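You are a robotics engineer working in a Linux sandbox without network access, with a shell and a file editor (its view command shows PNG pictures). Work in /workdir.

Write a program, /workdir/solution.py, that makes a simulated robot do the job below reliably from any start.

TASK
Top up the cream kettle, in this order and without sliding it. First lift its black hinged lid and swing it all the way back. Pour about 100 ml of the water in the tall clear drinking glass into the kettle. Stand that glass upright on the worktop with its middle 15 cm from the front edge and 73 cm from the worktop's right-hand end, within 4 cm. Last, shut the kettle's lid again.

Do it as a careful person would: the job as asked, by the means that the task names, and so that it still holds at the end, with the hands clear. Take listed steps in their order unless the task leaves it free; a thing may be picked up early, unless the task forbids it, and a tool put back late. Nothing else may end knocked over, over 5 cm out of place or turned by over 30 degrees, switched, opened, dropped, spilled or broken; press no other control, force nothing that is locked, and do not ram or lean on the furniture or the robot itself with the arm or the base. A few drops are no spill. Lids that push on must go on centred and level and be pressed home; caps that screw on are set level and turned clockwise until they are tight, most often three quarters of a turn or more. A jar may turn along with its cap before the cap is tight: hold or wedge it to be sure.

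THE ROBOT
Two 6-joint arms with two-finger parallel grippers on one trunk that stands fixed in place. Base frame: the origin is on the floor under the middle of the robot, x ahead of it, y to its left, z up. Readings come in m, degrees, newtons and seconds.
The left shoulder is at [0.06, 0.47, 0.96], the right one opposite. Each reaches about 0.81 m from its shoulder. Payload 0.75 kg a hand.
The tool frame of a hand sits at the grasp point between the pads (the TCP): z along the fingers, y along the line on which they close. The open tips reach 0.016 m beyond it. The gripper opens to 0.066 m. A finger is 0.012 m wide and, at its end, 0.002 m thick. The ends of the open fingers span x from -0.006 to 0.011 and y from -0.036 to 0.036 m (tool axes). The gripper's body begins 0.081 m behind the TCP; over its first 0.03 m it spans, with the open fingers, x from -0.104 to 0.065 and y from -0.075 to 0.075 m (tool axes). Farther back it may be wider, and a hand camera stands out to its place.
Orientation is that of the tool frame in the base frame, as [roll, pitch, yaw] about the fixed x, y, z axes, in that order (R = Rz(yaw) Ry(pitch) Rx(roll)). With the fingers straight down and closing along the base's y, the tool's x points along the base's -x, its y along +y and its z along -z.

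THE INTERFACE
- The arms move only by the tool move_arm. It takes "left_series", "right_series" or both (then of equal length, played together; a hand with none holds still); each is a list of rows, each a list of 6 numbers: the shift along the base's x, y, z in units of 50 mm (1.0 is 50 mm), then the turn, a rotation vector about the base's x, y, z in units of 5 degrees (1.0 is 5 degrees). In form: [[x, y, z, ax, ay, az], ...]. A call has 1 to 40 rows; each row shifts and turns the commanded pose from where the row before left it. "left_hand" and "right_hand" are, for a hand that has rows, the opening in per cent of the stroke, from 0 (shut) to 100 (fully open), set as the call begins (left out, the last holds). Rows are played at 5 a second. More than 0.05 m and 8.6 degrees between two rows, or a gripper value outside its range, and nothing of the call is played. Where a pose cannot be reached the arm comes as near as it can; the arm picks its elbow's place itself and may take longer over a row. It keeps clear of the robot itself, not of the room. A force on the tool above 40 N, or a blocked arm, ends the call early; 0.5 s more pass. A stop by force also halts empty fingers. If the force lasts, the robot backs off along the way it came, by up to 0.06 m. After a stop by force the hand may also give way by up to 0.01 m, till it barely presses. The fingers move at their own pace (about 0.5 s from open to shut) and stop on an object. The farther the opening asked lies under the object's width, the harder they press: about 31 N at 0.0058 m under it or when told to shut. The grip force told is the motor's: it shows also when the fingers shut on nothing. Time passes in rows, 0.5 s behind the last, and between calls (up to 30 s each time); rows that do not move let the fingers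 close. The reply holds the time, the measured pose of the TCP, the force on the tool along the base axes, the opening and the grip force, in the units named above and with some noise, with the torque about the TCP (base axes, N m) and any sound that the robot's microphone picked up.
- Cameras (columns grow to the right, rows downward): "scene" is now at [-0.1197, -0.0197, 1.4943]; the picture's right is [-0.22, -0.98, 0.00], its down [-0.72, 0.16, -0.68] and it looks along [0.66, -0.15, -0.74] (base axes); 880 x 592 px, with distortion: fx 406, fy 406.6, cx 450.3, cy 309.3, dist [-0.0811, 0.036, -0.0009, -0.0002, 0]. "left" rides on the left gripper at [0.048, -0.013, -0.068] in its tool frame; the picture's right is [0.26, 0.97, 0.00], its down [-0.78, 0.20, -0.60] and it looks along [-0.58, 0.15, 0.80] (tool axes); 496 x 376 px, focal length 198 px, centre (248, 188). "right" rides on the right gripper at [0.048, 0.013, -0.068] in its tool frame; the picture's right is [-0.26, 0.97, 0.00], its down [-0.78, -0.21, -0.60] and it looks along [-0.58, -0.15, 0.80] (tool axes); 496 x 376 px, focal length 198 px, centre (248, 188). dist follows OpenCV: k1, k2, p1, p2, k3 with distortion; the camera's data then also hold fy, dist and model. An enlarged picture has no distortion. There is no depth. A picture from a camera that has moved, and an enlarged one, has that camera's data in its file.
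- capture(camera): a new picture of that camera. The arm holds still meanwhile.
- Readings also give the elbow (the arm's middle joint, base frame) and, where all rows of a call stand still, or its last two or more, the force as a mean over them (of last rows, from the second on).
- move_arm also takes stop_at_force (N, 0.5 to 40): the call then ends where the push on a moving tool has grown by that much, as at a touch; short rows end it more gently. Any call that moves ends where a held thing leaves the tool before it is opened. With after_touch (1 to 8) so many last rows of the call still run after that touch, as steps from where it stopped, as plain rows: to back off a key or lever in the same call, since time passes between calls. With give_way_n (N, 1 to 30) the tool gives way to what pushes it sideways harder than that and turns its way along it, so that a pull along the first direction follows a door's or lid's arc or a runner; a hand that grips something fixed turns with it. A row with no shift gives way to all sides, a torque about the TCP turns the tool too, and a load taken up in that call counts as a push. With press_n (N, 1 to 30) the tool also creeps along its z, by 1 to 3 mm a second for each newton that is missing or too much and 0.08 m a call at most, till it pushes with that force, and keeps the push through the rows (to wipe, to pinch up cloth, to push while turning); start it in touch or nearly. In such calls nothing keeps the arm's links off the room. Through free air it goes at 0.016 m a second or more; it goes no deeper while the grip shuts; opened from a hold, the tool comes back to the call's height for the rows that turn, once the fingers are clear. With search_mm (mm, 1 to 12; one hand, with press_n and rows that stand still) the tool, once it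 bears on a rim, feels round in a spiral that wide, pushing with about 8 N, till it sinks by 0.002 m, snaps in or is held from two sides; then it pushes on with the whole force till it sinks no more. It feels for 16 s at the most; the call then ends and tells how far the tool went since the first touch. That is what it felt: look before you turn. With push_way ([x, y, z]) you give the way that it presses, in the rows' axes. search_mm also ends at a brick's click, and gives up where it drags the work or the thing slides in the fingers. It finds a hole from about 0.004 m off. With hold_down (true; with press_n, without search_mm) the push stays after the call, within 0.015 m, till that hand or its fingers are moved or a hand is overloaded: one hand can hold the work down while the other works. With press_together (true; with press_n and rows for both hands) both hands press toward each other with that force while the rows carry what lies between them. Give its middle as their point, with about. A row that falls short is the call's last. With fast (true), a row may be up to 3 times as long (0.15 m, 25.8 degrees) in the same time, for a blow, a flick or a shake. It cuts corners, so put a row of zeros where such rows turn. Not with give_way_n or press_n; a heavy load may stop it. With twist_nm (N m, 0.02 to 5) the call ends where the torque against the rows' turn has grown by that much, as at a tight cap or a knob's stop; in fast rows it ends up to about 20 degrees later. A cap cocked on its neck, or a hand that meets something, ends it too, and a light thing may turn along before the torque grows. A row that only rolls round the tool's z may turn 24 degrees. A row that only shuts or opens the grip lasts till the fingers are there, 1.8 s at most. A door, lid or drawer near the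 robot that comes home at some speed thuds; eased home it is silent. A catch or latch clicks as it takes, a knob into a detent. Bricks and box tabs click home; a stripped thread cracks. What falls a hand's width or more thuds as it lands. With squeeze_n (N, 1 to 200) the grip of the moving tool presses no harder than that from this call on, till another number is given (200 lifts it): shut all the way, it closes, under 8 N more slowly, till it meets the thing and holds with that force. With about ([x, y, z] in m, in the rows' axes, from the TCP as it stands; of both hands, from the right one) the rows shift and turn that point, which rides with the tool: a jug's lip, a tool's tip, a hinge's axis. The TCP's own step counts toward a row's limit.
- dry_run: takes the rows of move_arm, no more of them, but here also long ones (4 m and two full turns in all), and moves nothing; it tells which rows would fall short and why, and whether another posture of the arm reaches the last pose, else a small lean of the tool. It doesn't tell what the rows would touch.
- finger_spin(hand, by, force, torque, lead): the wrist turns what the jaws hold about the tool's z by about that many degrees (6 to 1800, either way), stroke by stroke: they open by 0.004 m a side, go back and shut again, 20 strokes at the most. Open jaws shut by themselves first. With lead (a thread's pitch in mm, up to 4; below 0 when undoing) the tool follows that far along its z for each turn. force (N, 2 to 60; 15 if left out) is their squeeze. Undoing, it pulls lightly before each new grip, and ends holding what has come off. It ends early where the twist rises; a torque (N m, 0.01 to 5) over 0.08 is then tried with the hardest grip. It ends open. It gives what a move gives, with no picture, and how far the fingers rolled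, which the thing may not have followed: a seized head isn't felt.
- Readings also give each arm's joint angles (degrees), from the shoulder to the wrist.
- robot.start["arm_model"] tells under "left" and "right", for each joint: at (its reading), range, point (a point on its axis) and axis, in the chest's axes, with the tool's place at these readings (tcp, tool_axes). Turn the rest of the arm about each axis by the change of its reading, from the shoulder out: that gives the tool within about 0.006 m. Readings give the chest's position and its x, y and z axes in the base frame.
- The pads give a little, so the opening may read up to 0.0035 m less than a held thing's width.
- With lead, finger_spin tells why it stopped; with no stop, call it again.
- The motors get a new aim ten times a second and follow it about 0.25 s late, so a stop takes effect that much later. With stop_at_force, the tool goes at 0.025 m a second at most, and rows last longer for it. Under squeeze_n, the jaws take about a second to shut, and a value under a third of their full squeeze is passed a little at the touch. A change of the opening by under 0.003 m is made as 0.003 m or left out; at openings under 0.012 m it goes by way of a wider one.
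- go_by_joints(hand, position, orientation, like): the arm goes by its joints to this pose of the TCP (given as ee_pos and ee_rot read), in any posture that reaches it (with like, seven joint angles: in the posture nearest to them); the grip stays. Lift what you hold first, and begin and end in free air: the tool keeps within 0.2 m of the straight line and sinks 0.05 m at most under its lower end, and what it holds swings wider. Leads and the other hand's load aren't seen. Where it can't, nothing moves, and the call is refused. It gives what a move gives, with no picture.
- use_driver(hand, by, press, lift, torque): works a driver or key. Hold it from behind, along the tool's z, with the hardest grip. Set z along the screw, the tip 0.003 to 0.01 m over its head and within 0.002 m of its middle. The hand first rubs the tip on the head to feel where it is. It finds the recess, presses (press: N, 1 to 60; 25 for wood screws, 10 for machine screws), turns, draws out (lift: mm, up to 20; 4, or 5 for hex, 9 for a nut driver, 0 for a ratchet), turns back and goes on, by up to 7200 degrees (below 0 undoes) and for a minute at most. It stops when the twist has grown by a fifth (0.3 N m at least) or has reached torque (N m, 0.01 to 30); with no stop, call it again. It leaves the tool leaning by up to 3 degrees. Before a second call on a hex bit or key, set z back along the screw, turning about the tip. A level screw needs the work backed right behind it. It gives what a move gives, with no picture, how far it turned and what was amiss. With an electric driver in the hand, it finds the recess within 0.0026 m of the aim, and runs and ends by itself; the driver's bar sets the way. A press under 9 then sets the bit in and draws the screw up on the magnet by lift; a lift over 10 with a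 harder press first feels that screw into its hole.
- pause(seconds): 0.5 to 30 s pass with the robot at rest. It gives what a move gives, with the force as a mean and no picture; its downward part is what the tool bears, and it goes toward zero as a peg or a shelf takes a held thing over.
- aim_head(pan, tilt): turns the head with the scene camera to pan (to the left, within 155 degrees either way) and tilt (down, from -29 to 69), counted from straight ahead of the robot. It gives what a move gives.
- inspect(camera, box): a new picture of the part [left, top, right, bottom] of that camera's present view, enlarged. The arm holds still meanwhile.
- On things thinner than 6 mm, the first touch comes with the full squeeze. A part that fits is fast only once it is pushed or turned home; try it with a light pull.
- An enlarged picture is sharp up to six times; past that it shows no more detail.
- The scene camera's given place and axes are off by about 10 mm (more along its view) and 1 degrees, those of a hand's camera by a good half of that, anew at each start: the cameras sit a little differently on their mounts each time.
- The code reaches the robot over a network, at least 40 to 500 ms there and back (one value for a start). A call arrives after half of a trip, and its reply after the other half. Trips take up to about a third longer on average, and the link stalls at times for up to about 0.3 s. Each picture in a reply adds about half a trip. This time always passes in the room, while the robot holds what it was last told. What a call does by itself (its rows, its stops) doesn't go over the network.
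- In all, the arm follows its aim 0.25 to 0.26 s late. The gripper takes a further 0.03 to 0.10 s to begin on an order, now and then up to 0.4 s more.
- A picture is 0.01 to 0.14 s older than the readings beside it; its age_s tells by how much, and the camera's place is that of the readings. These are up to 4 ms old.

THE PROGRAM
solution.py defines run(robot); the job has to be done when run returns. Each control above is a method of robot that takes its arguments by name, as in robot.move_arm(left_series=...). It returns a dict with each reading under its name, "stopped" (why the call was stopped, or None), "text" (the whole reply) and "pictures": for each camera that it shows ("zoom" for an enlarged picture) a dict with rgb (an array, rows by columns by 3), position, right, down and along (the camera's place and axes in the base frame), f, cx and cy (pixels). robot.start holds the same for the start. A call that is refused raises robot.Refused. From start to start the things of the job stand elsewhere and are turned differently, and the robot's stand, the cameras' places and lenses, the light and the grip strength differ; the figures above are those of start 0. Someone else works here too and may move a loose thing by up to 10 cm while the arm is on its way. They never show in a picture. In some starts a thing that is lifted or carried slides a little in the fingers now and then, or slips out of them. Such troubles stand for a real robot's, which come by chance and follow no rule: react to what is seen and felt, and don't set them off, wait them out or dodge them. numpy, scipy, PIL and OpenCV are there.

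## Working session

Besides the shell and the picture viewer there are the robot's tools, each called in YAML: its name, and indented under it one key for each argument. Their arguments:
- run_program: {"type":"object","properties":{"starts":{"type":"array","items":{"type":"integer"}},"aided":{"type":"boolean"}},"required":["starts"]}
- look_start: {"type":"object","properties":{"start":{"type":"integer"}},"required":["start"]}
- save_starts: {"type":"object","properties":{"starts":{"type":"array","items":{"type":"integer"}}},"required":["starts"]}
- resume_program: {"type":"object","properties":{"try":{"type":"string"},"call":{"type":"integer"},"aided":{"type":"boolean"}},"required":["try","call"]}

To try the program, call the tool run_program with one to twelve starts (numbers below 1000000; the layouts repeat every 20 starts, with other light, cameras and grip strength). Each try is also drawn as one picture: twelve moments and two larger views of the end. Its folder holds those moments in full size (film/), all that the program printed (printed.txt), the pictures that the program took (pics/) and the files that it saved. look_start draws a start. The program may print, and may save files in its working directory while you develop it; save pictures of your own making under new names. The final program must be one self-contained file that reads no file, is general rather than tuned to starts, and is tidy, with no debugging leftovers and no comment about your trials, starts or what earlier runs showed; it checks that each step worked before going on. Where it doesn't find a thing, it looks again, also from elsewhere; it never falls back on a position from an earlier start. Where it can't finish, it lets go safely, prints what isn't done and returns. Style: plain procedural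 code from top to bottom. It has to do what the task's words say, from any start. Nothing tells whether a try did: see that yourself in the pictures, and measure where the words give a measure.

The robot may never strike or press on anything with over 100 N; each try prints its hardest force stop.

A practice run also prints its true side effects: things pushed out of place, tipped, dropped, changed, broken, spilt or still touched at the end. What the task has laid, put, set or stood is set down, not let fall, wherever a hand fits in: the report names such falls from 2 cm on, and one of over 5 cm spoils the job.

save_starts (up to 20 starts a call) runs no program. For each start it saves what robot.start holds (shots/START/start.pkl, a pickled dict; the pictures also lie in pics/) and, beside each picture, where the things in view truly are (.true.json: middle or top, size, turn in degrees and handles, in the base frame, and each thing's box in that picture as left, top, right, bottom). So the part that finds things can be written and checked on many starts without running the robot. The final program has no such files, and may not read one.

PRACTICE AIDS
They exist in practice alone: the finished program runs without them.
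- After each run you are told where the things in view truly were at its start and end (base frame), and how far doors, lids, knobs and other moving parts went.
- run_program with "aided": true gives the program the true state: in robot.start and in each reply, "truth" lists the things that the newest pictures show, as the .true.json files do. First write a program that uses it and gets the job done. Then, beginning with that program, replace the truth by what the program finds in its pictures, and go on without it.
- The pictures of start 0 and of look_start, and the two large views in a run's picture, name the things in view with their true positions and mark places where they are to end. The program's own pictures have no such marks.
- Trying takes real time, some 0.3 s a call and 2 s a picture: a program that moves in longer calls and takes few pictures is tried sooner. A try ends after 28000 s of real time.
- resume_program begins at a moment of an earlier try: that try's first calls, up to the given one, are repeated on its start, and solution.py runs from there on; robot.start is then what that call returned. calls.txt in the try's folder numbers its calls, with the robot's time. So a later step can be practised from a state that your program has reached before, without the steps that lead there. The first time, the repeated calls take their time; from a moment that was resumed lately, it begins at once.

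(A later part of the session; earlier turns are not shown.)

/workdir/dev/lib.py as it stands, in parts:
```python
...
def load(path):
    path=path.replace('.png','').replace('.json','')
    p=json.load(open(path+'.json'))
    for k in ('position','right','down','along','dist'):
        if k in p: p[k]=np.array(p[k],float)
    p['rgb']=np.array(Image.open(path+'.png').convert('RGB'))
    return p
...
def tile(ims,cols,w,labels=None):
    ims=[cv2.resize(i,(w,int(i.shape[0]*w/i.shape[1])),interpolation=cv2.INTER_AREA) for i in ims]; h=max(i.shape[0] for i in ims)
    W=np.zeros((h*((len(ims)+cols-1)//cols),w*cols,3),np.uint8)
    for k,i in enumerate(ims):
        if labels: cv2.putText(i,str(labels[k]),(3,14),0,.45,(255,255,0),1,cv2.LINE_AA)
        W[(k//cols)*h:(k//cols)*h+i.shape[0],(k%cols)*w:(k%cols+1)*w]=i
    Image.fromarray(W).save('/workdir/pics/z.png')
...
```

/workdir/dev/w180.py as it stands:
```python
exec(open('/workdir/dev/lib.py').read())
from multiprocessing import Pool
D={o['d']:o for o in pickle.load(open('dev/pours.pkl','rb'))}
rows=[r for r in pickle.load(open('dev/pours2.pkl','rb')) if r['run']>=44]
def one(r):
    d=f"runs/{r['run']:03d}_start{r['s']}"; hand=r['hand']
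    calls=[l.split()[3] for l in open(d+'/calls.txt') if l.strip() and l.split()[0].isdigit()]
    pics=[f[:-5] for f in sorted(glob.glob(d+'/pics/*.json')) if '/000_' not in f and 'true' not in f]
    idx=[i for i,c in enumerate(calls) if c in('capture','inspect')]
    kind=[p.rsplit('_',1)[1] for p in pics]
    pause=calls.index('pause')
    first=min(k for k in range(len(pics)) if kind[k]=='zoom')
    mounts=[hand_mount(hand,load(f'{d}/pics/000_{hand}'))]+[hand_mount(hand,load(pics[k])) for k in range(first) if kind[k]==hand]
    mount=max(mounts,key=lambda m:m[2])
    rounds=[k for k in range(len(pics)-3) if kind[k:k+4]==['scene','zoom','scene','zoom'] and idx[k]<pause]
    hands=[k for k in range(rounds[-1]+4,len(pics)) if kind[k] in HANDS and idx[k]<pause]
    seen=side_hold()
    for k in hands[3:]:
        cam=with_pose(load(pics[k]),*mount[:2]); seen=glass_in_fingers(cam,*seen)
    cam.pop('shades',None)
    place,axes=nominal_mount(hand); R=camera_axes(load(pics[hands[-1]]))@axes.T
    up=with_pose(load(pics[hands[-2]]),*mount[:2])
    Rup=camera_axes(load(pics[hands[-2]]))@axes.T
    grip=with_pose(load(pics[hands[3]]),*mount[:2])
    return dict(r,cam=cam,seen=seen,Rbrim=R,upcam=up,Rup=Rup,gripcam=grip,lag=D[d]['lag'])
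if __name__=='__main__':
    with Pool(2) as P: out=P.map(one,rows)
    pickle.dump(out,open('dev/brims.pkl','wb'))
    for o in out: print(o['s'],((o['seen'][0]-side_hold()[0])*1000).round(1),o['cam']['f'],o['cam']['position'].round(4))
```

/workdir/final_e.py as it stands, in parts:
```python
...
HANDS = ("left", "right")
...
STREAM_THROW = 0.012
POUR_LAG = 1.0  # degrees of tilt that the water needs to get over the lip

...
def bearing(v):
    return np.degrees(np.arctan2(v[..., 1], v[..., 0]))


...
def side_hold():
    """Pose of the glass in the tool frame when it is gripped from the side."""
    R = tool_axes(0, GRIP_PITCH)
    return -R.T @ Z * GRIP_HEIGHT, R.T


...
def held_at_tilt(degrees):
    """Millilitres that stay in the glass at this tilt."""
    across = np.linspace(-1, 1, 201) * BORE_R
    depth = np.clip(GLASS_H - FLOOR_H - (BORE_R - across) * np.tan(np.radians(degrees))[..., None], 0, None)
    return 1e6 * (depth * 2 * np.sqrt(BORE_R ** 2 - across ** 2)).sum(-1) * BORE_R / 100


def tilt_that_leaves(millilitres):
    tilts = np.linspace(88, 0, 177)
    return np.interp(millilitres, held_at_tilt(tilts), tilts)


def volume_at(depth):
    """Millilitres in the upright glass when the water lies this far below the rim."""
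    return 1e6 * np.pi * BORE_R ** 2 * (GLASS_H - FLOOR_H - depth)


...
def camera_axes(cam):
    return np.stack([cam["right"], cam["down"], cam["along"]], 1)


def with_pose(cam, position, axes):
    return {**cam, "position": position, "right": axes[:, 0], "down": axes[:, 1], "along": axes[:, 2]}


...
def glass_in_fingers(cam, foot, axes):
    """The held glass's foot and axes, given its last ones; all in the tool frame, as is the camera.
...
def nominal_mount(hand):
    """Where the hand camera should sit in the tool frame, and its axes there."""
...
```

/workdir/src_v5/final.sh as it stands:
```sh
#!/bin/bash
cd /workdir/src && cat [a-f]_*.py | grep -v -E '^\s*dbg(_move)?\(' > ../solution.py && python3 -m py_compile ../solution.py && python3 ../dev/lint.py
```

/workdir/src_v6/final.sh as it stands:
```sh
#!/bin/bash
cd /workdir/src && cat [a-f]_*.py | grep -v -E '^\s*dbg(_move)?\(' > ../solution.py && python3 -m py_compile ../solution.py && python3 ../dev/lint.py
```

```bash
cd /workdir && cat > dev/w181.py <<'E'
exec(open('/workdir/dev/lib.py').read())
from multiprocessing import Pool
rows=pickle.load(open('dev/brims.pkl','rb'))
def one(r):
    global dbg
    d=f"runs/{r['run']:03d}_start{r['s']}"; hand=r['hand']
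    calls=[l.split()[3] for l in open(d+'/calls.txt') if l.strip() and l.split()[0].isdigit()]
    pics=[f[:-5] for f in sorted(glob.glob(d+'/pics/*.json')) if '/000_' not in f and 'true' not in f]
    idx=[i for i,c in enumerate(calls) if c in('capture','inspect')]
    kind=[p.rsplit('_',1)[1] for p in pics]
    pause=calls.index('pause')
    rounds=[k for k in range(len(pics)-3) if kind[k:k+4]==['scene','zoom','scene','zoom'] and idx[k]<pause]
    hands=[k for k in range(rounds[-1]+4,len(pics)) if kind[k] in HANDS and idx[k]<pause]
    seen=side_hold(); T=[]
    def dbg(*a): T.append(f"{a[1]:.0f}/{a[4]:.0f}{a[2].astype(int).tolist()}".replace(' ',''))
    ims=[]
    for k in hands[3:]:
        cam=with_pose(load(pics[k]),r['cam']['position'],camera_axes(r['cam'])); new=glass_in_fingers(cam,*seen)
        if new[0] is not seen[0]: T[-1]='**'+T[-1]
        seen=new; ims.append(cam['rgb'])
    sk=(bearing(r['axis']*r['side'])-bearing(r['Rup'][:,2])+180)%360-180
    return f"{r['s']} res {r['res']:.1f} side {r['side']:.0f} skew {sk:.0f} "+' '.join(T),ims
if __name__=='__main__':
    with Pool(2) as P: out=P.map(one,rows)
    for o in out: print(o[0])
    ims=[];lab=[]
    for r,o in zip(rows,out):
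        if r['s'] in (350,348,343):
            for k in (0,1,len(o[1])-3,len(o[1])-2,len(o[1])-1): ims.append(np.clip(255*(o[1][k]/255)**.75,0,255).astype(np.uint8)); lab.append(f"{r['s']} {k}")
    tile(ims,5,400,lab)
E
time OMP_NUM_THREADS=1 python3 dev/w181.py
```

```text
109 res -1.0 side 1 skew 8 4/10[1,-1,63,1,-10] 5/11[1,-1,61,0,-8] **10/5[-3,-2,59,2,-5] 10/10[-3,1,58,0,-6]
139 res -1.5 side 1 skew 16 6/5[0,1,61,-1,1] 12/12[0,2,60,-1,-1] 13/13[-1,1,60,0,1] 12/11[1,2,59,-1,-1]
320 res -0.3 side 1 skew 12 12/12[0,0,60,1,-1] 14/14[-1,1,59,0,0] 16/15[-1,0,59,0,-1] 17/17[-1,1,59,-1,-1] 17/17[0,1,59,0,-2]
323 res -1.2 side -1 skew -0 14/12[-1,0,57,0,-4] 13/13[-1,1,57,0,-4] 10/8[-1,1,58,-1,-7] **15/14[-2,1,57,0,-4] 3/3[-1,0,56,0,-3]
83 res -2.2 side -1 skew 1 13/9[5,1,61,0,0] 17/17[0,-1,60,1,-2] 13/13[-3,0,61,0,-3] 18/18[0,-1,59,1,-3] 10/9[-4,0,61,1,0]
88 res -1.6 side 1 skew 8 9/14[2,-1,60,1,-2] 10/14[2,-1,60,1,-2] 10/11[2,-1,60,1,-2] 11/13[2,-1,60,0,-3] 13/14[2,-1,60,2,-2] 9/11[1,-1,60,1,-2]
330 res -0.1 side -1 skew -23 -0/1[0,0,60,0,0] -0/-0[0,0,56,0,0] -0/-0[0,0,57,0,0] -0/-0[0,0,56,0,0] -0/1[0,0,60,0,0]
331 res -1.8 side 1 skew 16 -0/1[0,0,51,0,0] -0/1[0,0,56,0,0] -0/1[0,0,54,0,0] -0/1[0,0,56,0,0] -0/1[0,0,56,0,0]
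332 res -1.4 side 1 skew 3 -0/-0[0,0,56,0,0] -0/-0[0,0,60,0,0] -0/-0[0,0,51,0,0] -0/-0[0,0,54,0,0] -0/-0[0,0,57,0,0] -0/1[0,0,51,0,0]
333 res 0.6 side 1 skew 20 10/12[5,1,58,-1,0] 12/13[4,1,58,-2,0] 13/13[3,1,59,-1,-1] 11/13[3,1,58,0,0] **13/12[3,1,59,-1,-1]
334 res -1.4 side 1 skew 4 2/10[1,0,42,0,12] -0/7[0,0,60,0,0] -0/8[0,0,60,0,0] -0/7[0,0,60,0,0]
335 res -1.0 side -1 skew -9 9/11[1,0,59,1,-3] 11/12[0,0,59,0,-4] 8/8[0,-1,60,0,-7] 9/10[-1,0,59,0,-4] 9/9[0,-1,59,1,-4]
336 res -0.1 side 1 skew 8 -0/4[0,0,54,0,0] -0/4[0,0,57,0,0] -0/5[0,0,54,0,0] -0/6[0,0,60,0,0] -0/4[0,0,54,0,0]
337 res -0.4 side -1 skew -17 4/5[3,-1,60,1,-4] -0/5[0,0,57,0,0] 2/4[-2,-1,60,1,-6] -0/3[0,0,57,0,0]
338 res 1.0 side 1 skew 9 -0/3[0,0,51,0,0] -0/2[0,0,56,0,0] -0/2[0,0,51,0,0] -0/1[0,0,60,0,0]
339 res -1.2 side 1 skew 15 10/12[5,1,60,-1,-2] 8/10[5,1,60,-1,-3] 9/10[5,2,61,-1,-3] 7/12[5,1,60,-2,-2] 6/12[6,0,60,0,-2]
340 res -0.6 side 1 skew 7 -0/3[0,0,57,0,0] -0/4[0,0,51,0,0] -0/5[0,0,57,0,0] -0/5[0,0,60,0,0] -0/3[0,0,51,0,0]
341 res -1.6 side 1 skew 16 7/15[0,-1,61,0,-2] 14/13[-6,0,58,-1,-3] **10/0[-5,0,59,0,-7] 10/10[-7,-1,58,1,-3] **15/7[-10,1,57,-2,-5]
342 res -1.1 side 1 skew -1 3/7[-7,0,58,0,-8] 4/10[-3,-1,58,1,-5] 1/9[8,0,60,-1,-6] -0/10[0,0,60,0,0] -0/8[0,0,57,0,0] -0/6[0,0,56,0,0]
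343 res -2.3 side -1 skew 8 **13/-7[8,0,65,0,-1] 15/15[7,0,64,0,-1] 9/6[3,1,66,0,0] 15/15[7,0,64,0,-1] 15/14[7,0,64,0,-1]
344 res 0.0 side 1 skew 6 -0/-0[0,0,60,0,0] -0/-0[0,0,60,0,0] -0/-0[0,0,54,0,0] -0/-0[0,0,56,0,0] -0/-0[0,0,51,0,0]
345 res -1.4 side 1 skew 5 -0/8[0,0,60,0,0] 7/11[5,-1,60,1,-3] 6/10[9,1,58,-1,-2] 6/13[9,0,58,0,-1]
346 res -0.2 side 1 skew 1 -0/6[0,0,57,0,0] -0/5[0,0,60,0,0] -0/4[0,0,54,0,0] 3/5[-13,0,55,1,-10] -0/4[0,0,54,0,0]
347 res -0.9 side -1 skew -20 19/17[-2,0,60,0,-2] 15/15[-2,0,61,0,-6] 16/15[-2,1,60,0,-3] 15/15[-3,0,61,0,-3]
348 res -4.3 side 1 skew 2 6/10[7,-1,60,1,-2] 12/14[1,-1,60,1,-2] 9/14[3,0,61,0,-3] 10/13[3,-1,60,1,-2] 13/14[2,-1,61,0,-3] **14/4[-5,0,58,0,-5]
349 res -1.9 side 1 skew 8 -0/1[0,0,60,0,0] -0/1[0,0,54,0,0] -0/1[0,0,57,0,0] -0/1[0,0,54,0,0] -0/1[0,0,56,0,0]
350 res 1.8 side -1 skew -15 10/13[-1,0,60,1,-3] 14/14[0,0,59,0,-2] 13/12[-1,0,59,0,-2] 14/13[-1,0,59,0,-3] **13/7[-9,-1,58,1,-5]
351 res -0.6 side 1 skew 17 -0/3[0,0,54,0,0] -0/1[0,0,57,0,0] -0/3[0,0,54,0,0] -0/2[0,0,60,0,0] -0/1[0,0,56,0,0]
352 res 0.2 side -1 skew -11 -0/-0[0,0,57,0,0] -0/1[0,0,54,0,0] -0/1[0,0,57,0,0] 4/2[11,0,43,0,-2] -0/2[0,0,56,0,0]
353 res -0.0 side 1 skew 19 7/11[1,1,60,-1,-2] 10/10[1,1,60,-1,-3] 9/11[2,2,60,-1,-2] 6/12[3,2,59,-2,-1] 9/9[1,-1,61,1,-4]
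real	0m25.270s
user	0m41.099s
sys	0m5.174s
```

View /workdir/pics/z.png

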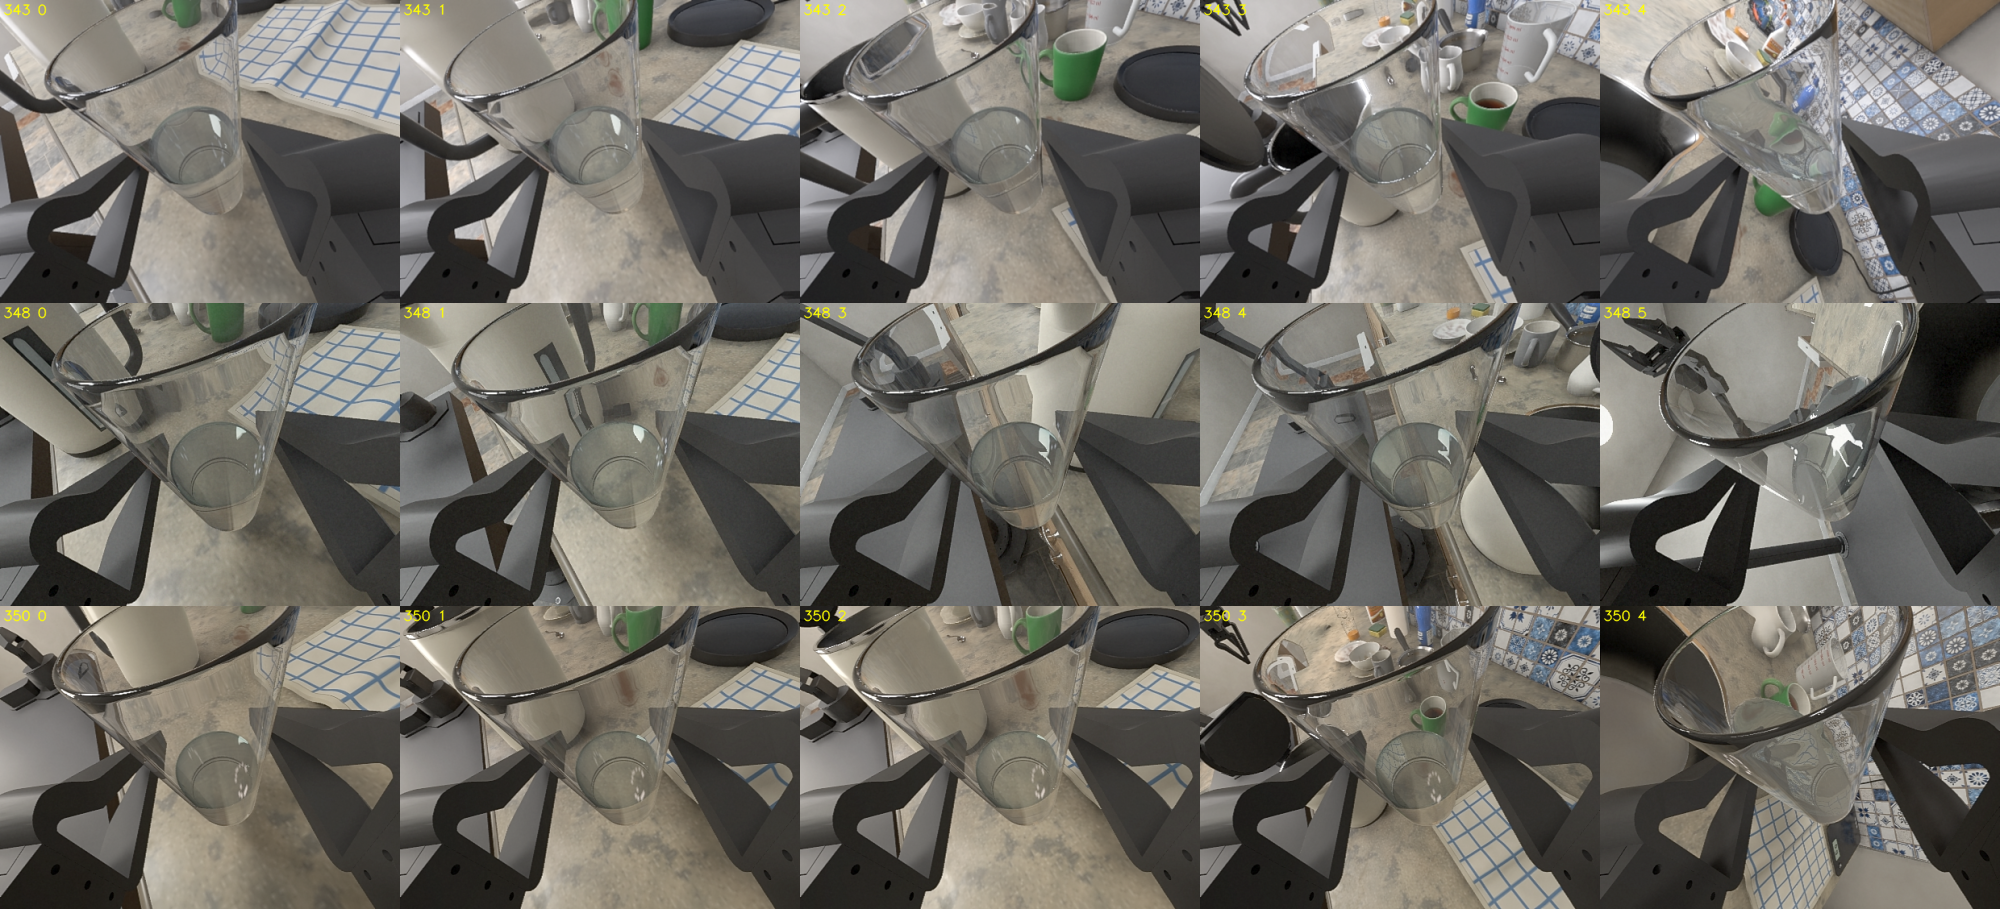

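```bash
cd /workdir && cat > dev/w182.py <<'E'
exec(open('/workdir/dev/lib.py').read())
rows=pickle.load(open('dev/pours2.pkl','rb'))
V0=np.array([r['V0'] for r in rows]);V1=np.array([r['V1'] for r in rows]);t=np.array([r['t'] for r in rows])
res=tilt_that_leaves(V1)-t
print(len(rows),res.mean(),res.std(),np.polyfit(V0-100,res,1))
def report(name,cmd):
    P=V0-held_at_tilt(cmd+res)
    print(f"{name:22s} mean {P.mean():.1f} sd {P.std():.1f} max {np.sort(P)[-4:].round()} >110 {(P>110).mean():.2f} >115 {(P>115).mean():.2f} <85 {(P<85).mean():.2f} <88 {(P<88).mean():.2f} <90 {(P<90).mean():.2f}")
for lag in (1,.8,.6,.4): report(f'lag {lag}',tilt_that_leaves(V0-100)+lag)
for k in (.88,.9,.92,.94): report(f'factor {k}',tilt_that_leaves((V0-100)*k))
for k,c in ((.85,6),(.85,8),(.8,10)): report(f'factor {k}+{c}',tilt_that_leaves((V0-100)*k+c))
D=pickle.load(open('dev/pours.pkl','rb'))
for o in D:
    if o['pours']>1:
        v0=volume_at(o['L0'][0][0][6]); print(o['d'],round(v0),[round(v0-volume_at(l[0][6])) for l in o['L1']][:7],o['lag'])
E
python3 dev/w182.py
```

```text
106 -0.8482521911316672 1.0910698355407913 [-0.0155  0.2877]
lag 1                  mean 101.0 sd 9.4 max [115. 117. 117. 120.] >110 0.13 >115 0.05 <85 0.05 <88 0.08 <90 0.12
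lag 0.8                mean 99.3 sd 9.4 max [114. 115. 115. 119.] >110 0.12 >115 0.03 <85 0.08 <88 0.12 <90 0.16
lag 0.6                mean 97.5 sd 9.5 max [112. 113. 114. 117.] >110 0.08 >115 0.01 <85 0.10 <88 0.14 <90 0.22
lag 0.4                mean 95.8 sd 9.6 max [111. 111. 113. 116.] >110 0.06 >115 0.01 <85 0.13 <88 0.22 <90 0.25
factor 0.88            mean 101.2 sd 9.2 max [115. 116. 118. 119.] >110 0.15 >115 0.03 <85 0.05 <88 0.09 <90 0.12
factor 0.9             mean 99.7 sd 9.2 max [114. 114. 117. 117.] >110 0.13 >115 0.02 <85 0.06 <88 0.11 <90 0.17
factor 0.92            mean 98.2 sd 9.3 max [112. 113. 115. 117.] >110 0.08 >115 0.02 <85 0.10 <88 0.14 <90 0.20
factor 0.94            mean 96.7 sd 9.4 max [111. 112. 114. 116.] >110 0.07 >115 0.01 <85 0.12 <88 0.18 <90 0.22
factor 0.85+6          mean 97.3 sd 9.3 max [112. 113. 114. 116.] >110 0.05 >115 0.01 <85 0.11 <88 0.17 <90 0.19
factor 0.85+8          mean 95.3 sd 9.4 max [110. 111. 112. 114.] >110 0.03 >115 0.00 <85 0.15 <88 0.19 <90 0.25
factor 0.8+10          mean 97.0 sd 9.4 max [112. 112. 113. 117.] >110 0.05 >115 0.01 <85 0.12 <88 0.17 <90 0.21
runs/023_start103 201 [82, 107, 110, 109, 109] 0.6
runs/024_start106 174 [82, 103, 104, 104, 104] 0.6
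runs/028_start118 190 [80, 106, 107, 106, 106] 1.0
runs/028_start129 184 [76, 95, 96, 96] 1.0
runs/037_start149 165 [81, 101, 103, 103] 1.0
runs/044_start83 168 [82, 106, 109, 109, 109] 1.0
runs/046_start348 174 [71, 69, 81, 99, 102, 101, 101] 1.0
```

```bash
cd /workdir && sed -i 's/^POUR_LAG = 1.0  # degrees of tilt that the water needs to get over the lip$/POUR_LAG = 0.6  # degrees of tilt for the water to get over the lip; scant, as only a short pour can be made good/' src/a_head.py && bash src/final.sh && diff solution.py final_e.py; cp solution.py final_f.py
```

```text
unused top-level: set()
unused in glass_shape {'eye'}
unused in finger_shape {'eye'}
1612 lines; long: []
False False
46c46
< POUR_LAG = 0.6  # degrees of tilt for the water to get over the lip; scant, as only a short pour can be made good
---
> POUR_LAG = 1.0  # degrees of tilt that the water needs to get over the lip
```

run_program:
  starts: [354,355,356,357,358,359,360,361,362,363,364,365]

```text
start 354: the program ran to its end; ended at 257 s after 130 calls; force stops 0; side effects: none; picture: runs/047_start354/film.png
truly, at the start (base frame, m): kettle lid middle [0.47, -0.05, 1.109], turned to -0.0 degrees (shut 0.0, open 82.0); tall glass middle [0.437, -0.324, 0.985], turned 154.0 degrees; kettle middle [0.468, -0.022, 1.008], turned 96.0 degrees; deep worktop top [0.67, 0.17, 0.91], turned -90.0 degrees; dirty teaspoon middle [0.6, 0.39, 0.917], turned -78.0 degrees
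truly, at the end (base frame, m): kettle lid middle [0.473, -0.048, 1.109], turned to -0.0 degrees (shut 0.0, open 82.0); tall glass middle [0.445, 0.202, 0.985], turned -146.0 degrees; kettle middle [0.47, -0.021, 1.008], turned 98.0 degrees; deep worktop top [0.67, 0.17, 0.91], turned -90.0 degrees
truly, parts that move: kettle lid turns from 0 (shut) to 82 (open) degrees: -0 at the start, -0 to 82 on the way, -0 at the end; tea drawer slides from 0 (shut) to 400 (open) mm: 0 at the start, 0 to 0 on the way, 0 at the end; kettle switch turns from 0 (shut) to 14 (open) degrees: -0 at the start, -0 to -0 on the way, 0 at the end
Done: 95 ml poured.

start 355: the program ran to its end; ended at 220 s after 130 calls; force stops 0; side effects: none; picture: runs/047_start355/film.png
truly, at the start (base frame, m): kettle lid middle [0.529, -0.014, 1.109], turned to -0.0 degrees (shut 0.0, open 82.0); tall glass middle [0.431, -0.24, 0.985], turned -126.0 degrees; kettle middle [0.522, 0.013, 1.008], turned 104.0 degrees; deep worktop top [0.72, 0.17, 0.91], turned -90.0 degrees; dirty teaspoon middle [0.65, 0.39, 0.917], turned -78.0 degrees
truly, at the end (base frame, m): kettle lid middle [0.532, -0.011, 1.109], turned to -0.0 degrees (shut 0.0, open 82.0); tall glass middle [0.491, 0.2, 0.985], turned -77.0 degrees; kettle middle [0.524, 0.016, 1.008], turned 106.0 degrees; deep worktop top [0.72, 0.17, 0.91], turned -90.0 degrees
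truly, parts that move: kettle lid turns from 0 (shut) to 82 (open) degrees: -0 at the start, -0 to 82 on the way, -0 at the end; kettle switch turns from 0 (shut) to 14 (open) degrees: -0 at the start, -0 to -0 on the way, 0 at the end; tea drawer slides from 0 (shut) to 400 (open) mm: 0 at the start, 0 to 0 on the way, 0 at the end
Done: 100 ml poured.

start 356: the program ran to its end; ended at 408 s after 216 calls; force stops 0; side effects: none; picture: runs/047_start356/film.png
truly, at the start (base frame, m): kettle lid middle [0.538, -0.007, 1.109], turned to -0.0 degrees (shut 0.0, open 82.0); tall glass middle [0.507, -0.236, 0.985], turned -1.0 degrees; kettle middle [0.515, -0.023, 1.008], turned -142.0 degrees; deep worktop top [0.72, 0.12, 0.91], turned -90.0 degrees
truly, at the end (base frame, m): kettle lid middle [0.537, -0.008, 1.109], turned to -0.0 degrees (shut 0.0, open 82.0); tall glass middle [0.491, 0.147, 0.985], turned 60.0 degrees; kettle middle [0.514, -0.024, 1.008], turned -144.0 degrees; deep worktop top [0.72, 0.12, 0.91], turned -90.0 degrees
truly, parts that move: kettle lid turns from 0 (shut) to 82 (open) degrees: -0 at the start, -0 to 82 on the way, -0 at the end; kettle switch turns from 0 (shut) to 14 (open) degrees: -0 at the start, -0 to -0 on the way, 0 at the end; tea drawer slides from 0 (shut) to 400 (open) mm: 0 at the start, 0 to 0 on the way, 0 at the end; cutlery drawer slides from 0 (shut) to 400 (open) mm: 0 at the start, 0 to 0 on the way, 0 at the end
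Done: 110 ml poured.

start 357: the program ran to its end; ended at 323 s after 180 calls; force stops 0; side effects: none; picture: runs/047_start357/film.png
truly, at the start (base frame, m): kettle lid middle [0.551, -0.072, 1.109], turned to -0.0 degrees (shut 0.0, open 82.0); tall glass middle [0.479, -0.24, 0.985], turned -89.0 degrees; kettle middle [0.532, -0.052, 1.008], turned 135.0 degrees; deep worktop top [0.72, 0.12, 0.91], turned -90.0 degrees
truly, at the end (base frame, m): kettle lid middle [0.551, -0.071, 1.109], turned to -0.0 degrees (shut 0.0, open 82.0); tall glass middle [0.481, 0.15, 0.985], turned -69.0 degrees; kettle middle [0.532, -0.051, 1.008], turned 136.0 degrees; deep worktop top [0.72, 0.12, 0.91], turned -90.0 degrees
truly, parts that move: kettle lid turns from 0 (shut) to 82 (open) degrees: -0 at the start, -0 to 82 on the way, -0 at the end; kettle switch turns from 0 (shut) to 14 (open) degrees: -0 at the start, -0 to -0 on the way, 0 at the end; tea drawer slides from 0 (shut) to 400 (open) mm: 0 at the start, 0 to 0 on the way, 0 at the end; kitchen scale tare button slides from 0 (shut) to 2 (open) mm: -0 at the start, -0 to -0 on the way, -0 at the end
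Trying again: the glass has slid in the fingers.
Trying again: the right arm was stopped: stopped in row 8 (right hand): the held thing left the tool; the commanded pose is now the measured one.
Done: 117 ml poured.

start 358: the program ran to its end; ended at 292 s after 162 calls; force stops 0; side effects: none; picture: runs/047_start358/film.png
truly, at the start (base frame, m): kettle lid middle [0.368, -0.029, 1.109], turned to -0.0 degrees (shut 0.0, open 82.0); tall glass middle [0.395, -0.234, 0.985], turned -166.0 degrees; kettle middle [0.379, -0.003, 1.008], turned 68.0 degrees; deep worktop top [0.62, 0.17, 0.91], turned -90.0 degrees; dirty teaspoon middle [0.55, 0.39, 0.917], turned -78.0 degrees; dirty cereal bowl middle [0.652, 0.532, 0.95], turned -90.0 degrees; dirty side plate middle [0.655, 0.535, 0.92], turned -50.0 degrees; dirty mug middle [0.665, 0.375, 0.957], turned -140.0 degrees; cutlery drawer middle [0.443, 0.584, 0.748], slid to 0.0 (shut 0.0, open 0.4); dish towel middle [0.645, -0.322, 0.914], its own corners [[0.511, -0.16, 0.913], [0.521, -0.494, 0.913], [0.779, -0.483, 0.913], [0.767, -0.149, 0.914]], 99% lying open
truly, at the end (base frame, m): kettle lid middle [0.369, -0.027, 1.109], turned to -0.0 degrees (shut 0.0, open 82.0); tall glass middle [0.387, 0.201, 0.985], turned -136.0 degrees; kettle middle [0.379, -0.001, 1.008], turned 69.0 degrees; deep worktop top [0.62, 0.17, 0.91], turned -90.0 degrees; dirty cereal bowl middle [0.652, 0.532, 0.95], turned -90.0 degrees; dirty teaspoon middle [0.55, 0.39, 0.917], turned -78.0 degrees
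truly, parts that move: kettle lid turns from 0 (shut) to 82 (open) degrees: -0 at the start, -0 to 82 on the way, -0 at the end; cutlery drawer slides from 0 (shut) to 400 (open) mm: 0 at the start, 0 to 0 on the way, 0 at the end; tea drawer slides from 0 (shut) to 400 (open) mm: 0 at the start, 0 to 0 on the way, 0 at the end; kettle switch turns from 0 (shut) to 14 (open) degrees: 0 at the start, 0 to 0 on the way, 0 at the end
Done: 103 ml poured.

start 359: the program ran to its end; ended at 219 s after 131 calls; force stops 0; side effects: none; picture: runs/047_start359/film.png
truly, at the start (base frame, m): kettle lid middle [0.453, -0.033, 1.109], turned to -0.0 degrees (shut 0.0, open 82.0); tall glass middle [0.463, -0.306, 0.985], turned 67.0 degrees; kettle middle [0.45, -0.061, 1.008], turned -95.0 degrees; deep worktop top [0.72, 0.12, 0.91], turned -90.0 degrees
truly, at the end (base frame, m): kettle lid middle [0.454, -0.033, 1.109], turned to -0.0 degrees (shut 0.0, open 82.0); tall glass middle [0.492, 0.149, 0.985], turned 137.0 degrees; kettle middle [0.451, -0.06, 1.008], turned -96.0 degrees; deep worktop top [0.72, 0.12, 0.91], turned -90.0 degrees
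truly, parts that move: kettle lid turns from 0 (shut) to 82 (open) degrees: -0 at the start, -0 to 82 on the way, -0 at the end; kettle switch turns from 0 (shut) to 14 (open) degrees: -0 at the start, -0 to -0 on the way, 0 at the end; tea drawer slides from 0 (shut) to 400 (open) mm: 0 at the start, 0 to 0 on the way, 0 at the end; cutlery drawer slides from 0 (shut) to 400 (open) mm: 0 at the start, 0 to 0 on the way, 0 at the end
Done: 104 ml poured.

start 360: the program ran to its end; ended at 294 s after 162 calls; force stops 0; side effects: none; picture: runs/047_start360/film.png
truly, at the start (base frame, m): kettle lid middle [0.438, -0.089, 1.109], turned to -0.0 degrees (shut 0.0, open 82.0); tall glass middle [0.45, -0.25, 0.985], turned -62.0 degrees; kettle middle [0.449, -0.063, 1.008], turned 68.0 degrees; deep worktop top [0.67, 0.12, 0.91], turned -90.0 degrees; dirty teaspoon middle [0.6, 0.34, 0.917], turned -78.0 degrees
truly, at the end (base frame, m): kettle lid middle [0.439, -0.088, 1.109], turned to -0.0 degrees (shut 0.0, open 82.0); tall glass middle [0.442, 0.149, 0.985], turned -24.0 degrees; kettle middle [0.45, -0.062, 1.008], turned 69.0 degrees; deep worktop top [0.67, 0.12, 0.91], turned -90.0 degrees
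truly, parts that move: kettle lid turns from 0 (shut) to 82 (open) degrees: -0 at the start, -0 to 82 on the way, -0 at the end; tea drawer slides from 0 (shut) to 400 (open) mm: 0 at the start, 0 to 0 on the way, 0 at the end; kettle switch turns from 0 (shut) to 14 (open) degrees: 0 at the start, 0 to 0 on the way, 0 at the end; cutlery drawer slides from 0 (shut) to 400 (open) mm: 0 at the start, 0 to 0 on the way, 0 at the end
Done: 102 ml poured.

start 361: the program ran to its end; ended at 231 s after 129 calls; force stops 0; side effects: none; picture: runs/047_start361/film.png
truly, at the start (base frame, m): kettle lid middle [0.432, -0.031, 1.109], turned to -0.0 degrees (shut 0.0, open 82.0); tall glass middle [0.346, -0.356, 0.985], turned 45.0 degrees; kettle middle [0.441, -0.058, 1.008], turned -70.0 degrees; deep worktop top [0.62, 0.12, 0.91], turned -90.0 degrees; dirty teaspoon middle [0.55, 0.34, 0.917], turned -78.0 degrees; dirty cereal bowl middle [0.652, 0.482, 0.95], turned -90.0 degrees; kettle switch middle [0.358, -0.113, 0.932], turned to -0.0 degrees (shut 0.0, open 14.0); dirty side plate middle [0.655, 0.485, 0.92], turned -50.0 degrees; dish towel middle [0.645, -0.372, 0.914], its own corners [[0.511, -0.21, 0.913], [0.521, -0.544, 0.913], [0.779, -0.533, 0.913], [0.767, -0.199, 0.914]], 99% lying open; cutlery drawer middle [0.443, 0.534, 0.748], slid to 0.0 (shut 0.0, open 0.4); dirty mug middle [0.665, 0.325, 0.957], turned -140.0 degrees
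truly, at the end (base frame, m): kettle lid middle [0.432, -0.031, 1.109], turned to -0.0 degrees (shut 0.0, open 82.0); tall glass middle [0.393, 0.146, 0.985], turned 101.0 degrees; kettle middle [0.441, -0.058, 1.008], turned -71.0 degrees; deep worktop top [0.62, 0.12, 0.91], turned -90.0 degrees
truly, parts that move: kettle lid turns from 0 (shut) to 82 (open) degrees: -0 at the start, -0 to 82 on the way, -0 at the end; kettle switch turns from 0 (shut) to 14 (open) degrees: -0 at the start, -0 to -0 on the way, 0 at the end; cutlery drawer slides from 0 (shut) to 400 (open) mm: 0 at the start, 0 to 0 on the way, 0 at the end; tea drawer slides from 0 (shut) to 400 (open) mm: 0 at the start, 0 to 0 on the way, 0 at the end
Done: 98 ml poured.

start 362: the program ran to its end; ended at 226 s after 135 calls; force stops 0; side effects: none; picture: runs/047_start362/film.png
truly, at the start (base frame, m): kettle lid middle [0.423, 0.02, 1.109], turned to -0.0 degrees (shut 0.0, open 82.0); tall glass middle [0.411, -0.327, 0.985], turned -132.0 degrees; kettle middle [0.449, 0.008, 1.008], turned -24.0 degrees; deep worktop top [0.62, 0.17, 0.91], turned -90.0 degrees; dirty teaspoon middle [0.55, 0.39, 0.917], turned -78.0 degrees; dirty cereal bowl middle [0.652, 0.532, 0.95], turned -90.0 degrees; dirty side plate middle [0.655, 0.535, 0.92], turned -50.0 degrees; dirty mug middle [0.665, 0.375, 0.957], turned -140.0 degrees; dish towel middle [0.645, -0.322, 0.914], its own corners [[0.511, -0.16, 0.913], [0.521, -0.494, 0.913], [0.779, -0.483, 0.913], [0.767, -0.149, 0.914]], 99% lying open; cutlery drawer middle [0.443, 0.584, 0.748], slid to 0.0 (shut 0.0, open 0.4)
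truly, at the end (base frame, m): kettle lid middle [0.422, 0.02, 1.109], turned to -0.0 degrees (shut 0.0, open 82.0); tall glass middle [0.392, 0.203, 0.985], turned -63.0 degrees; kettle middle [0.448, 0.008, 1.008], turned -23.0 degrees; deep worktop top [0.62, 0.17, 0.91], turned -90.0 degrees
truly, parts that move: kettle lid turns from 0 (shut) to 82 (open) degrees: -0 at the start, -0 to 82 on the way, -0 at the end; cutlery drawer slides from 0 (shut) to 400 (open) mm: 0 at the start, 0 to 0 on the way, 0 at the end; kettle switch turns from 0 (shut) to 14 (open) degrees: -0 at the start, -0 to -0 on the way, 0 at the end; tea drawer slides from 0 (shut) to 400 (open) mm: 0 at the start, 0 to 0 on the way, 0 at the end
Done: 97 ml poured.

start 363: the program ran to its end; ended at 431 s after 213 calls; force stops 0; side effects: none; picture: runs/047_start363/film.png
truly, at the start (base frame, m): kettle lid middle [0.498, -0.052, 1.109], turned to -0.0 degrees (shut 0.0, open 82.0); tall glass middle [0.461, -0.372, 0.985], turned -24.0 degrees; kettle middle [0.471, -0.059, 1.008], turned -165.0 degrees; deep worktop top [0.72, 0.12, 0.91], turned -90.0 degrees
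truly, at the end (base frame, m): kettle lid middle [0.497, -0.052, 1.109], turned to -0.0 degrees (shut 0.0, open 82.0); tall glass middle [0.492, 0.148, 0.985], turned 66.0 degrees; kettle middle [0.47, -0.058, 1.008], turned -165.0 degrees; deep worktop top [0.72, 0.12, 0.91], turned -90.0 degrees
truly, parts that move: kettle lid turns from 0 (shut) to 82 (open) degrees: -0 at the start, -0 to 82 on the way, -0 at the end; kettle switch turns from 0 (shut) to 14 (open) degrees: -0 at the start, -0 to -0 on the way, 0 at the end; tea drawer slides from 0 (shut) to 400 (open) mm: 0 at the start, 0 to 0 on the way, 0 at the end; cutlery drawer slides from 0 (shut) to 400 (open) mm: 0 at the start, 0 to 0 on the way, 0 at the end
Done: 90 ml poured.

start 364: the program ran to its end; ended at 272 s after 165 calls; force stops 0; side effects: none; picture: runs/047_start364/film.png
truly, at the start (base frame, m): kettle lid middle [0.361, -0.028, 1.109], turned to -0.0 degrees (shut 0.0, open 82.0); tall glass middle [0.358, -0.194, 0.985], turned -79.0 degrees; kettle middle [0.386, -0.016, 1.008], turned 27.0 degrees; deep worktop top [0.62, 0.17, 0.91], turned -90.0 degrees; dirty teaspoon middle [0.55, 0.39, 0.917], turned -78.0 degrees; dirty cereal bowl middle [0.652, 0.532, 0.95], turned -90.0 degrees; dirty side plate middle [0.655, 0.535, 0.92], turned -50.0 degrees; dirty mug middle [0.665, 0.375, 0.957], turned -140.0 degrees; dish towel middle [0.645, -0.322, 0.914], its own corners [[0.511, -0.16, 0.913], [0.521, -0.494, 0.913], [0.779, -0.483, 0.913], [0.767, -0.149, 0.914]], 99% lying open; cutlery drawer middle [0.443, 0.584, 0.748], slid to 0.0 (shut 0.0, open 0.4)
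truly, at the end (base frame, m): kettle lid middle [0.36, -0.028, 1.109], turned to -0.0 degrees (shut 0.0, open 82.0); tall glass middle [0.393, 0.202, 0.985], turned -20.0 degrees; kettle middle [0.385, -0.016, 1.008], turned 27.0 degrees; deep worktop top [0.62, 0.17, 0.91], turned -90.0 degrees; dirty teaspoon middle [0.55, 0.39, 0.917], turned -78.0 degrees
truly, parts that move: kettle lid turns from 0 (shut) to 82 (open) degrees: -0 at the start, -0 to 82 on the way, -0 at the end; cutlery drawer slides from 0 (shut) to 400 (open) mm: 0 at the start, 0 to 0 on the way, 0 at the end; kettle switch turns from 0 (shut) to 14 (open) degrees: -0 at the start, -0 to -0 on the way, 0 at the end; tea drawer slides from 0 (shut) to 400 (open) mm: 0 at the start, 0 to 0 on the way, 0 at the end
Done: 108 ml poured.

start 365: the program ran to its end; ended at 222 s after 130 calls; force stops 0; side effects: none; picture: runs/047_start365/film.png
truly, at the start (base frame, m): kettle lid middle [0.454, -0.046, 1.109], turned to -0.0 degrees (shut 0.0, open 82.0); tall glass middle [0.421, -0.308, 0.985], turned 40.0 degrees; kettle middle [0.446, -0.073, 1.008], turned -107.0 degrees; deep worktop top [0.67, 0.12, 0.91], turned -90.0 degrees; dirty teaspoon middle [0.6, 0.34, 0.917], turned -78.0 degrees
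truly, at the end (base frame, m): kettle lid middle [0.455, -0.046, 1.109], turned to -0.0 degrees (shut 0.0, open 82.0); tall glass middle [0.438, 0.158, 0.985], turned 56.0 degrees; kettle middle [0.446, -0.072, 1.008], turned -108.0 degrees; deep worktop top [0.67, 0.12, 0.91], turned -90.0 degrees
truly, parts that move: kettle lid turns from 0 (shut) to 82 (open) degrees: -0 at the start, -0 to 82 on the way, -0 at the end; kettle switch turns from 0 (shut) to 14 (open) degrees: -0 at the start, -0 to -0 on the way, 0 at the end; tea drawer slides from 0 (shut) to 400 (open) mm: 0 at the start, 0 to 0 on the way, 0 at the end; cutlery drawer slides from 0 (shut) to 400 (open) mm: 0 at the start, 0 to 0 on the way, 0 at the end
Done: 97 ml poured.
```

```bash
cd /workdir; cat > dev/seq.py <<'E'
exec(open('/workdir/dev/lib.py').read())
d=sys.argv[1]; a,b=int(sys.argv[2]),int(sys.argv[3])
L=[l.split() for l in open(d+'/calls.txt') if l.strip() and l.split()[0].isdigit()]
calls=[l[3] for l in L]
pics=[f[:-5] for f in sorted(glob.glob(d+'/pics/*.json')) if '/000_' not in f and 'true' not in f]
idx=[i for i,c in enumerate(calls) if c in('capture','inspect')]
at=dict(zip(idx,pics)); ims=[];lab=[];T=[]
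for i in range(a-1,min(b,len(L))):
    t=f"{L[i][0]}:{L[i][1]}s {L[i][3][:4]}"
    if i in at:
        k=at[i].rsplit('_',1)[1]; c=load(at[i]); t+=' '+k
        if k in HANDS:
            place,axes=nominal_mount(k); R=camera_axes(c)@axes.T; t+=str((c['position']-R@place).round(3))
        if k!='scene': ims.append(np.clip(255*(c['rgb']/255)**.75,0,255).astype(np.uint8)); lab.append(f'{i+1} {k}')
    T.append(t)
print('; '.join(T))
if ims: tile(ims,6,320,lab)
E
python3 dev/seq.py runs/047_start357 45 125; tail -3 runs/047_start357/calls.txt
```

```text
45:83.7s move; 46:87.0s go_b; 47:90.6s move; 48:90.7s capt right[ 0.44  -0.315  1.086]; 49:95.0s move; 50:95.1s capt right[ 0.466 -0.285  1.009]; 51:95.6s capt right[ 0.465 -0.285  1.009]; 52:97.9s move; 53:99.2s move; 54:100.8s move; 55:100.9s capt right[ 0.482 -0.244  1.003]; 56:101.5s insp zoom; 57:104.1s move; 58:107.0s move; 59:107.2s capt right[ 0.572 -0.246  1.069]; 60:107.7s capt right[ 0.572 -0.246  1.069]; 61:110.6s move; 62:110.7s capt right[ 0.583 -0.232  1.06 ]; 63:111.3s insp zoom; 64:112.8s move; 65:113.0s insp zoom; 66:115.1s move; 67:117.2s move; 68:118.9s move; 69:121.5s move; 70:126.2s move; 71:126.4s capt scene; 72:126.7s insp zoom; 73:128.1s capt scene; 74:128.7s insp zoom; 75:132.1s move; 76:136.5s move; 77:136.6s capt right[ 0.55  -0.329  1.087]; 78:141.3s move; 79:141.4s capt right[ 0.568 -0.295  1.01 ]; 80:141.8s capt right[ 0.568 -0.295  1.01 ]; 81:144.2s move; 82:145.8s move; 83:145.9s capt right[ 0.575 -0.248  1.006]; 84:146.4s insp zoom; 85:148.6s move; 86:152.1s move; 87:153.9s move; 88:156.5s move; 89:158.6s move; 90:162.1s move; 91:162.2s capt scene; 92:162.5s insp zoom; 93:163.9s capt scene; 94:164.6s insp zoom; 95:168.0s move; 96:171.8s move; 97:171.9s capt right[ 0.516 -0.293  1.087]; 98:176.5s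 move; 99:176.6s capt right[ 0.552 -0.275  1.007]; 100:178.1s move; 101:178.2s capt right[ 0.557 -0.275  1.002]; 102:180.6s move; 103:181.8s move; 104:183.5s move; 105:183.6s capt right[ 0.591 -0.245  0.998]; 106:184.2s insp zoom; 107:186.3s move; 108:188.4s move; 109:188.6s capt right[ 0.601 -0.262  1.066]; 110:191.5s move; 111:191.6s capt right[ 0.608 -0.277  1.176]; 112:192.2s insp zoom; 113:192.4s insp zoom; 114:196.9s move; 115:197.0s capt right[ 0.598 -0.154  1.169]; 116:203.6s move; 117:206.3s paus; 118:211.3s move; 119:211.4s capt right[ 0.605 -0.277  1.17 ]; 120:215.0s move; 121:215.2s capt right[ 0.565 -0.263  1.078]; 122:218.2s move; 123:218.3s capt right[ 0.477 -0.205  1.036]; 124:221.2s move; 125:221.3s capt right[ 0.408 -0.119  1.038]
178 320.6 s inspect
179 321.9 s capture
180 322.4 s inspect
```

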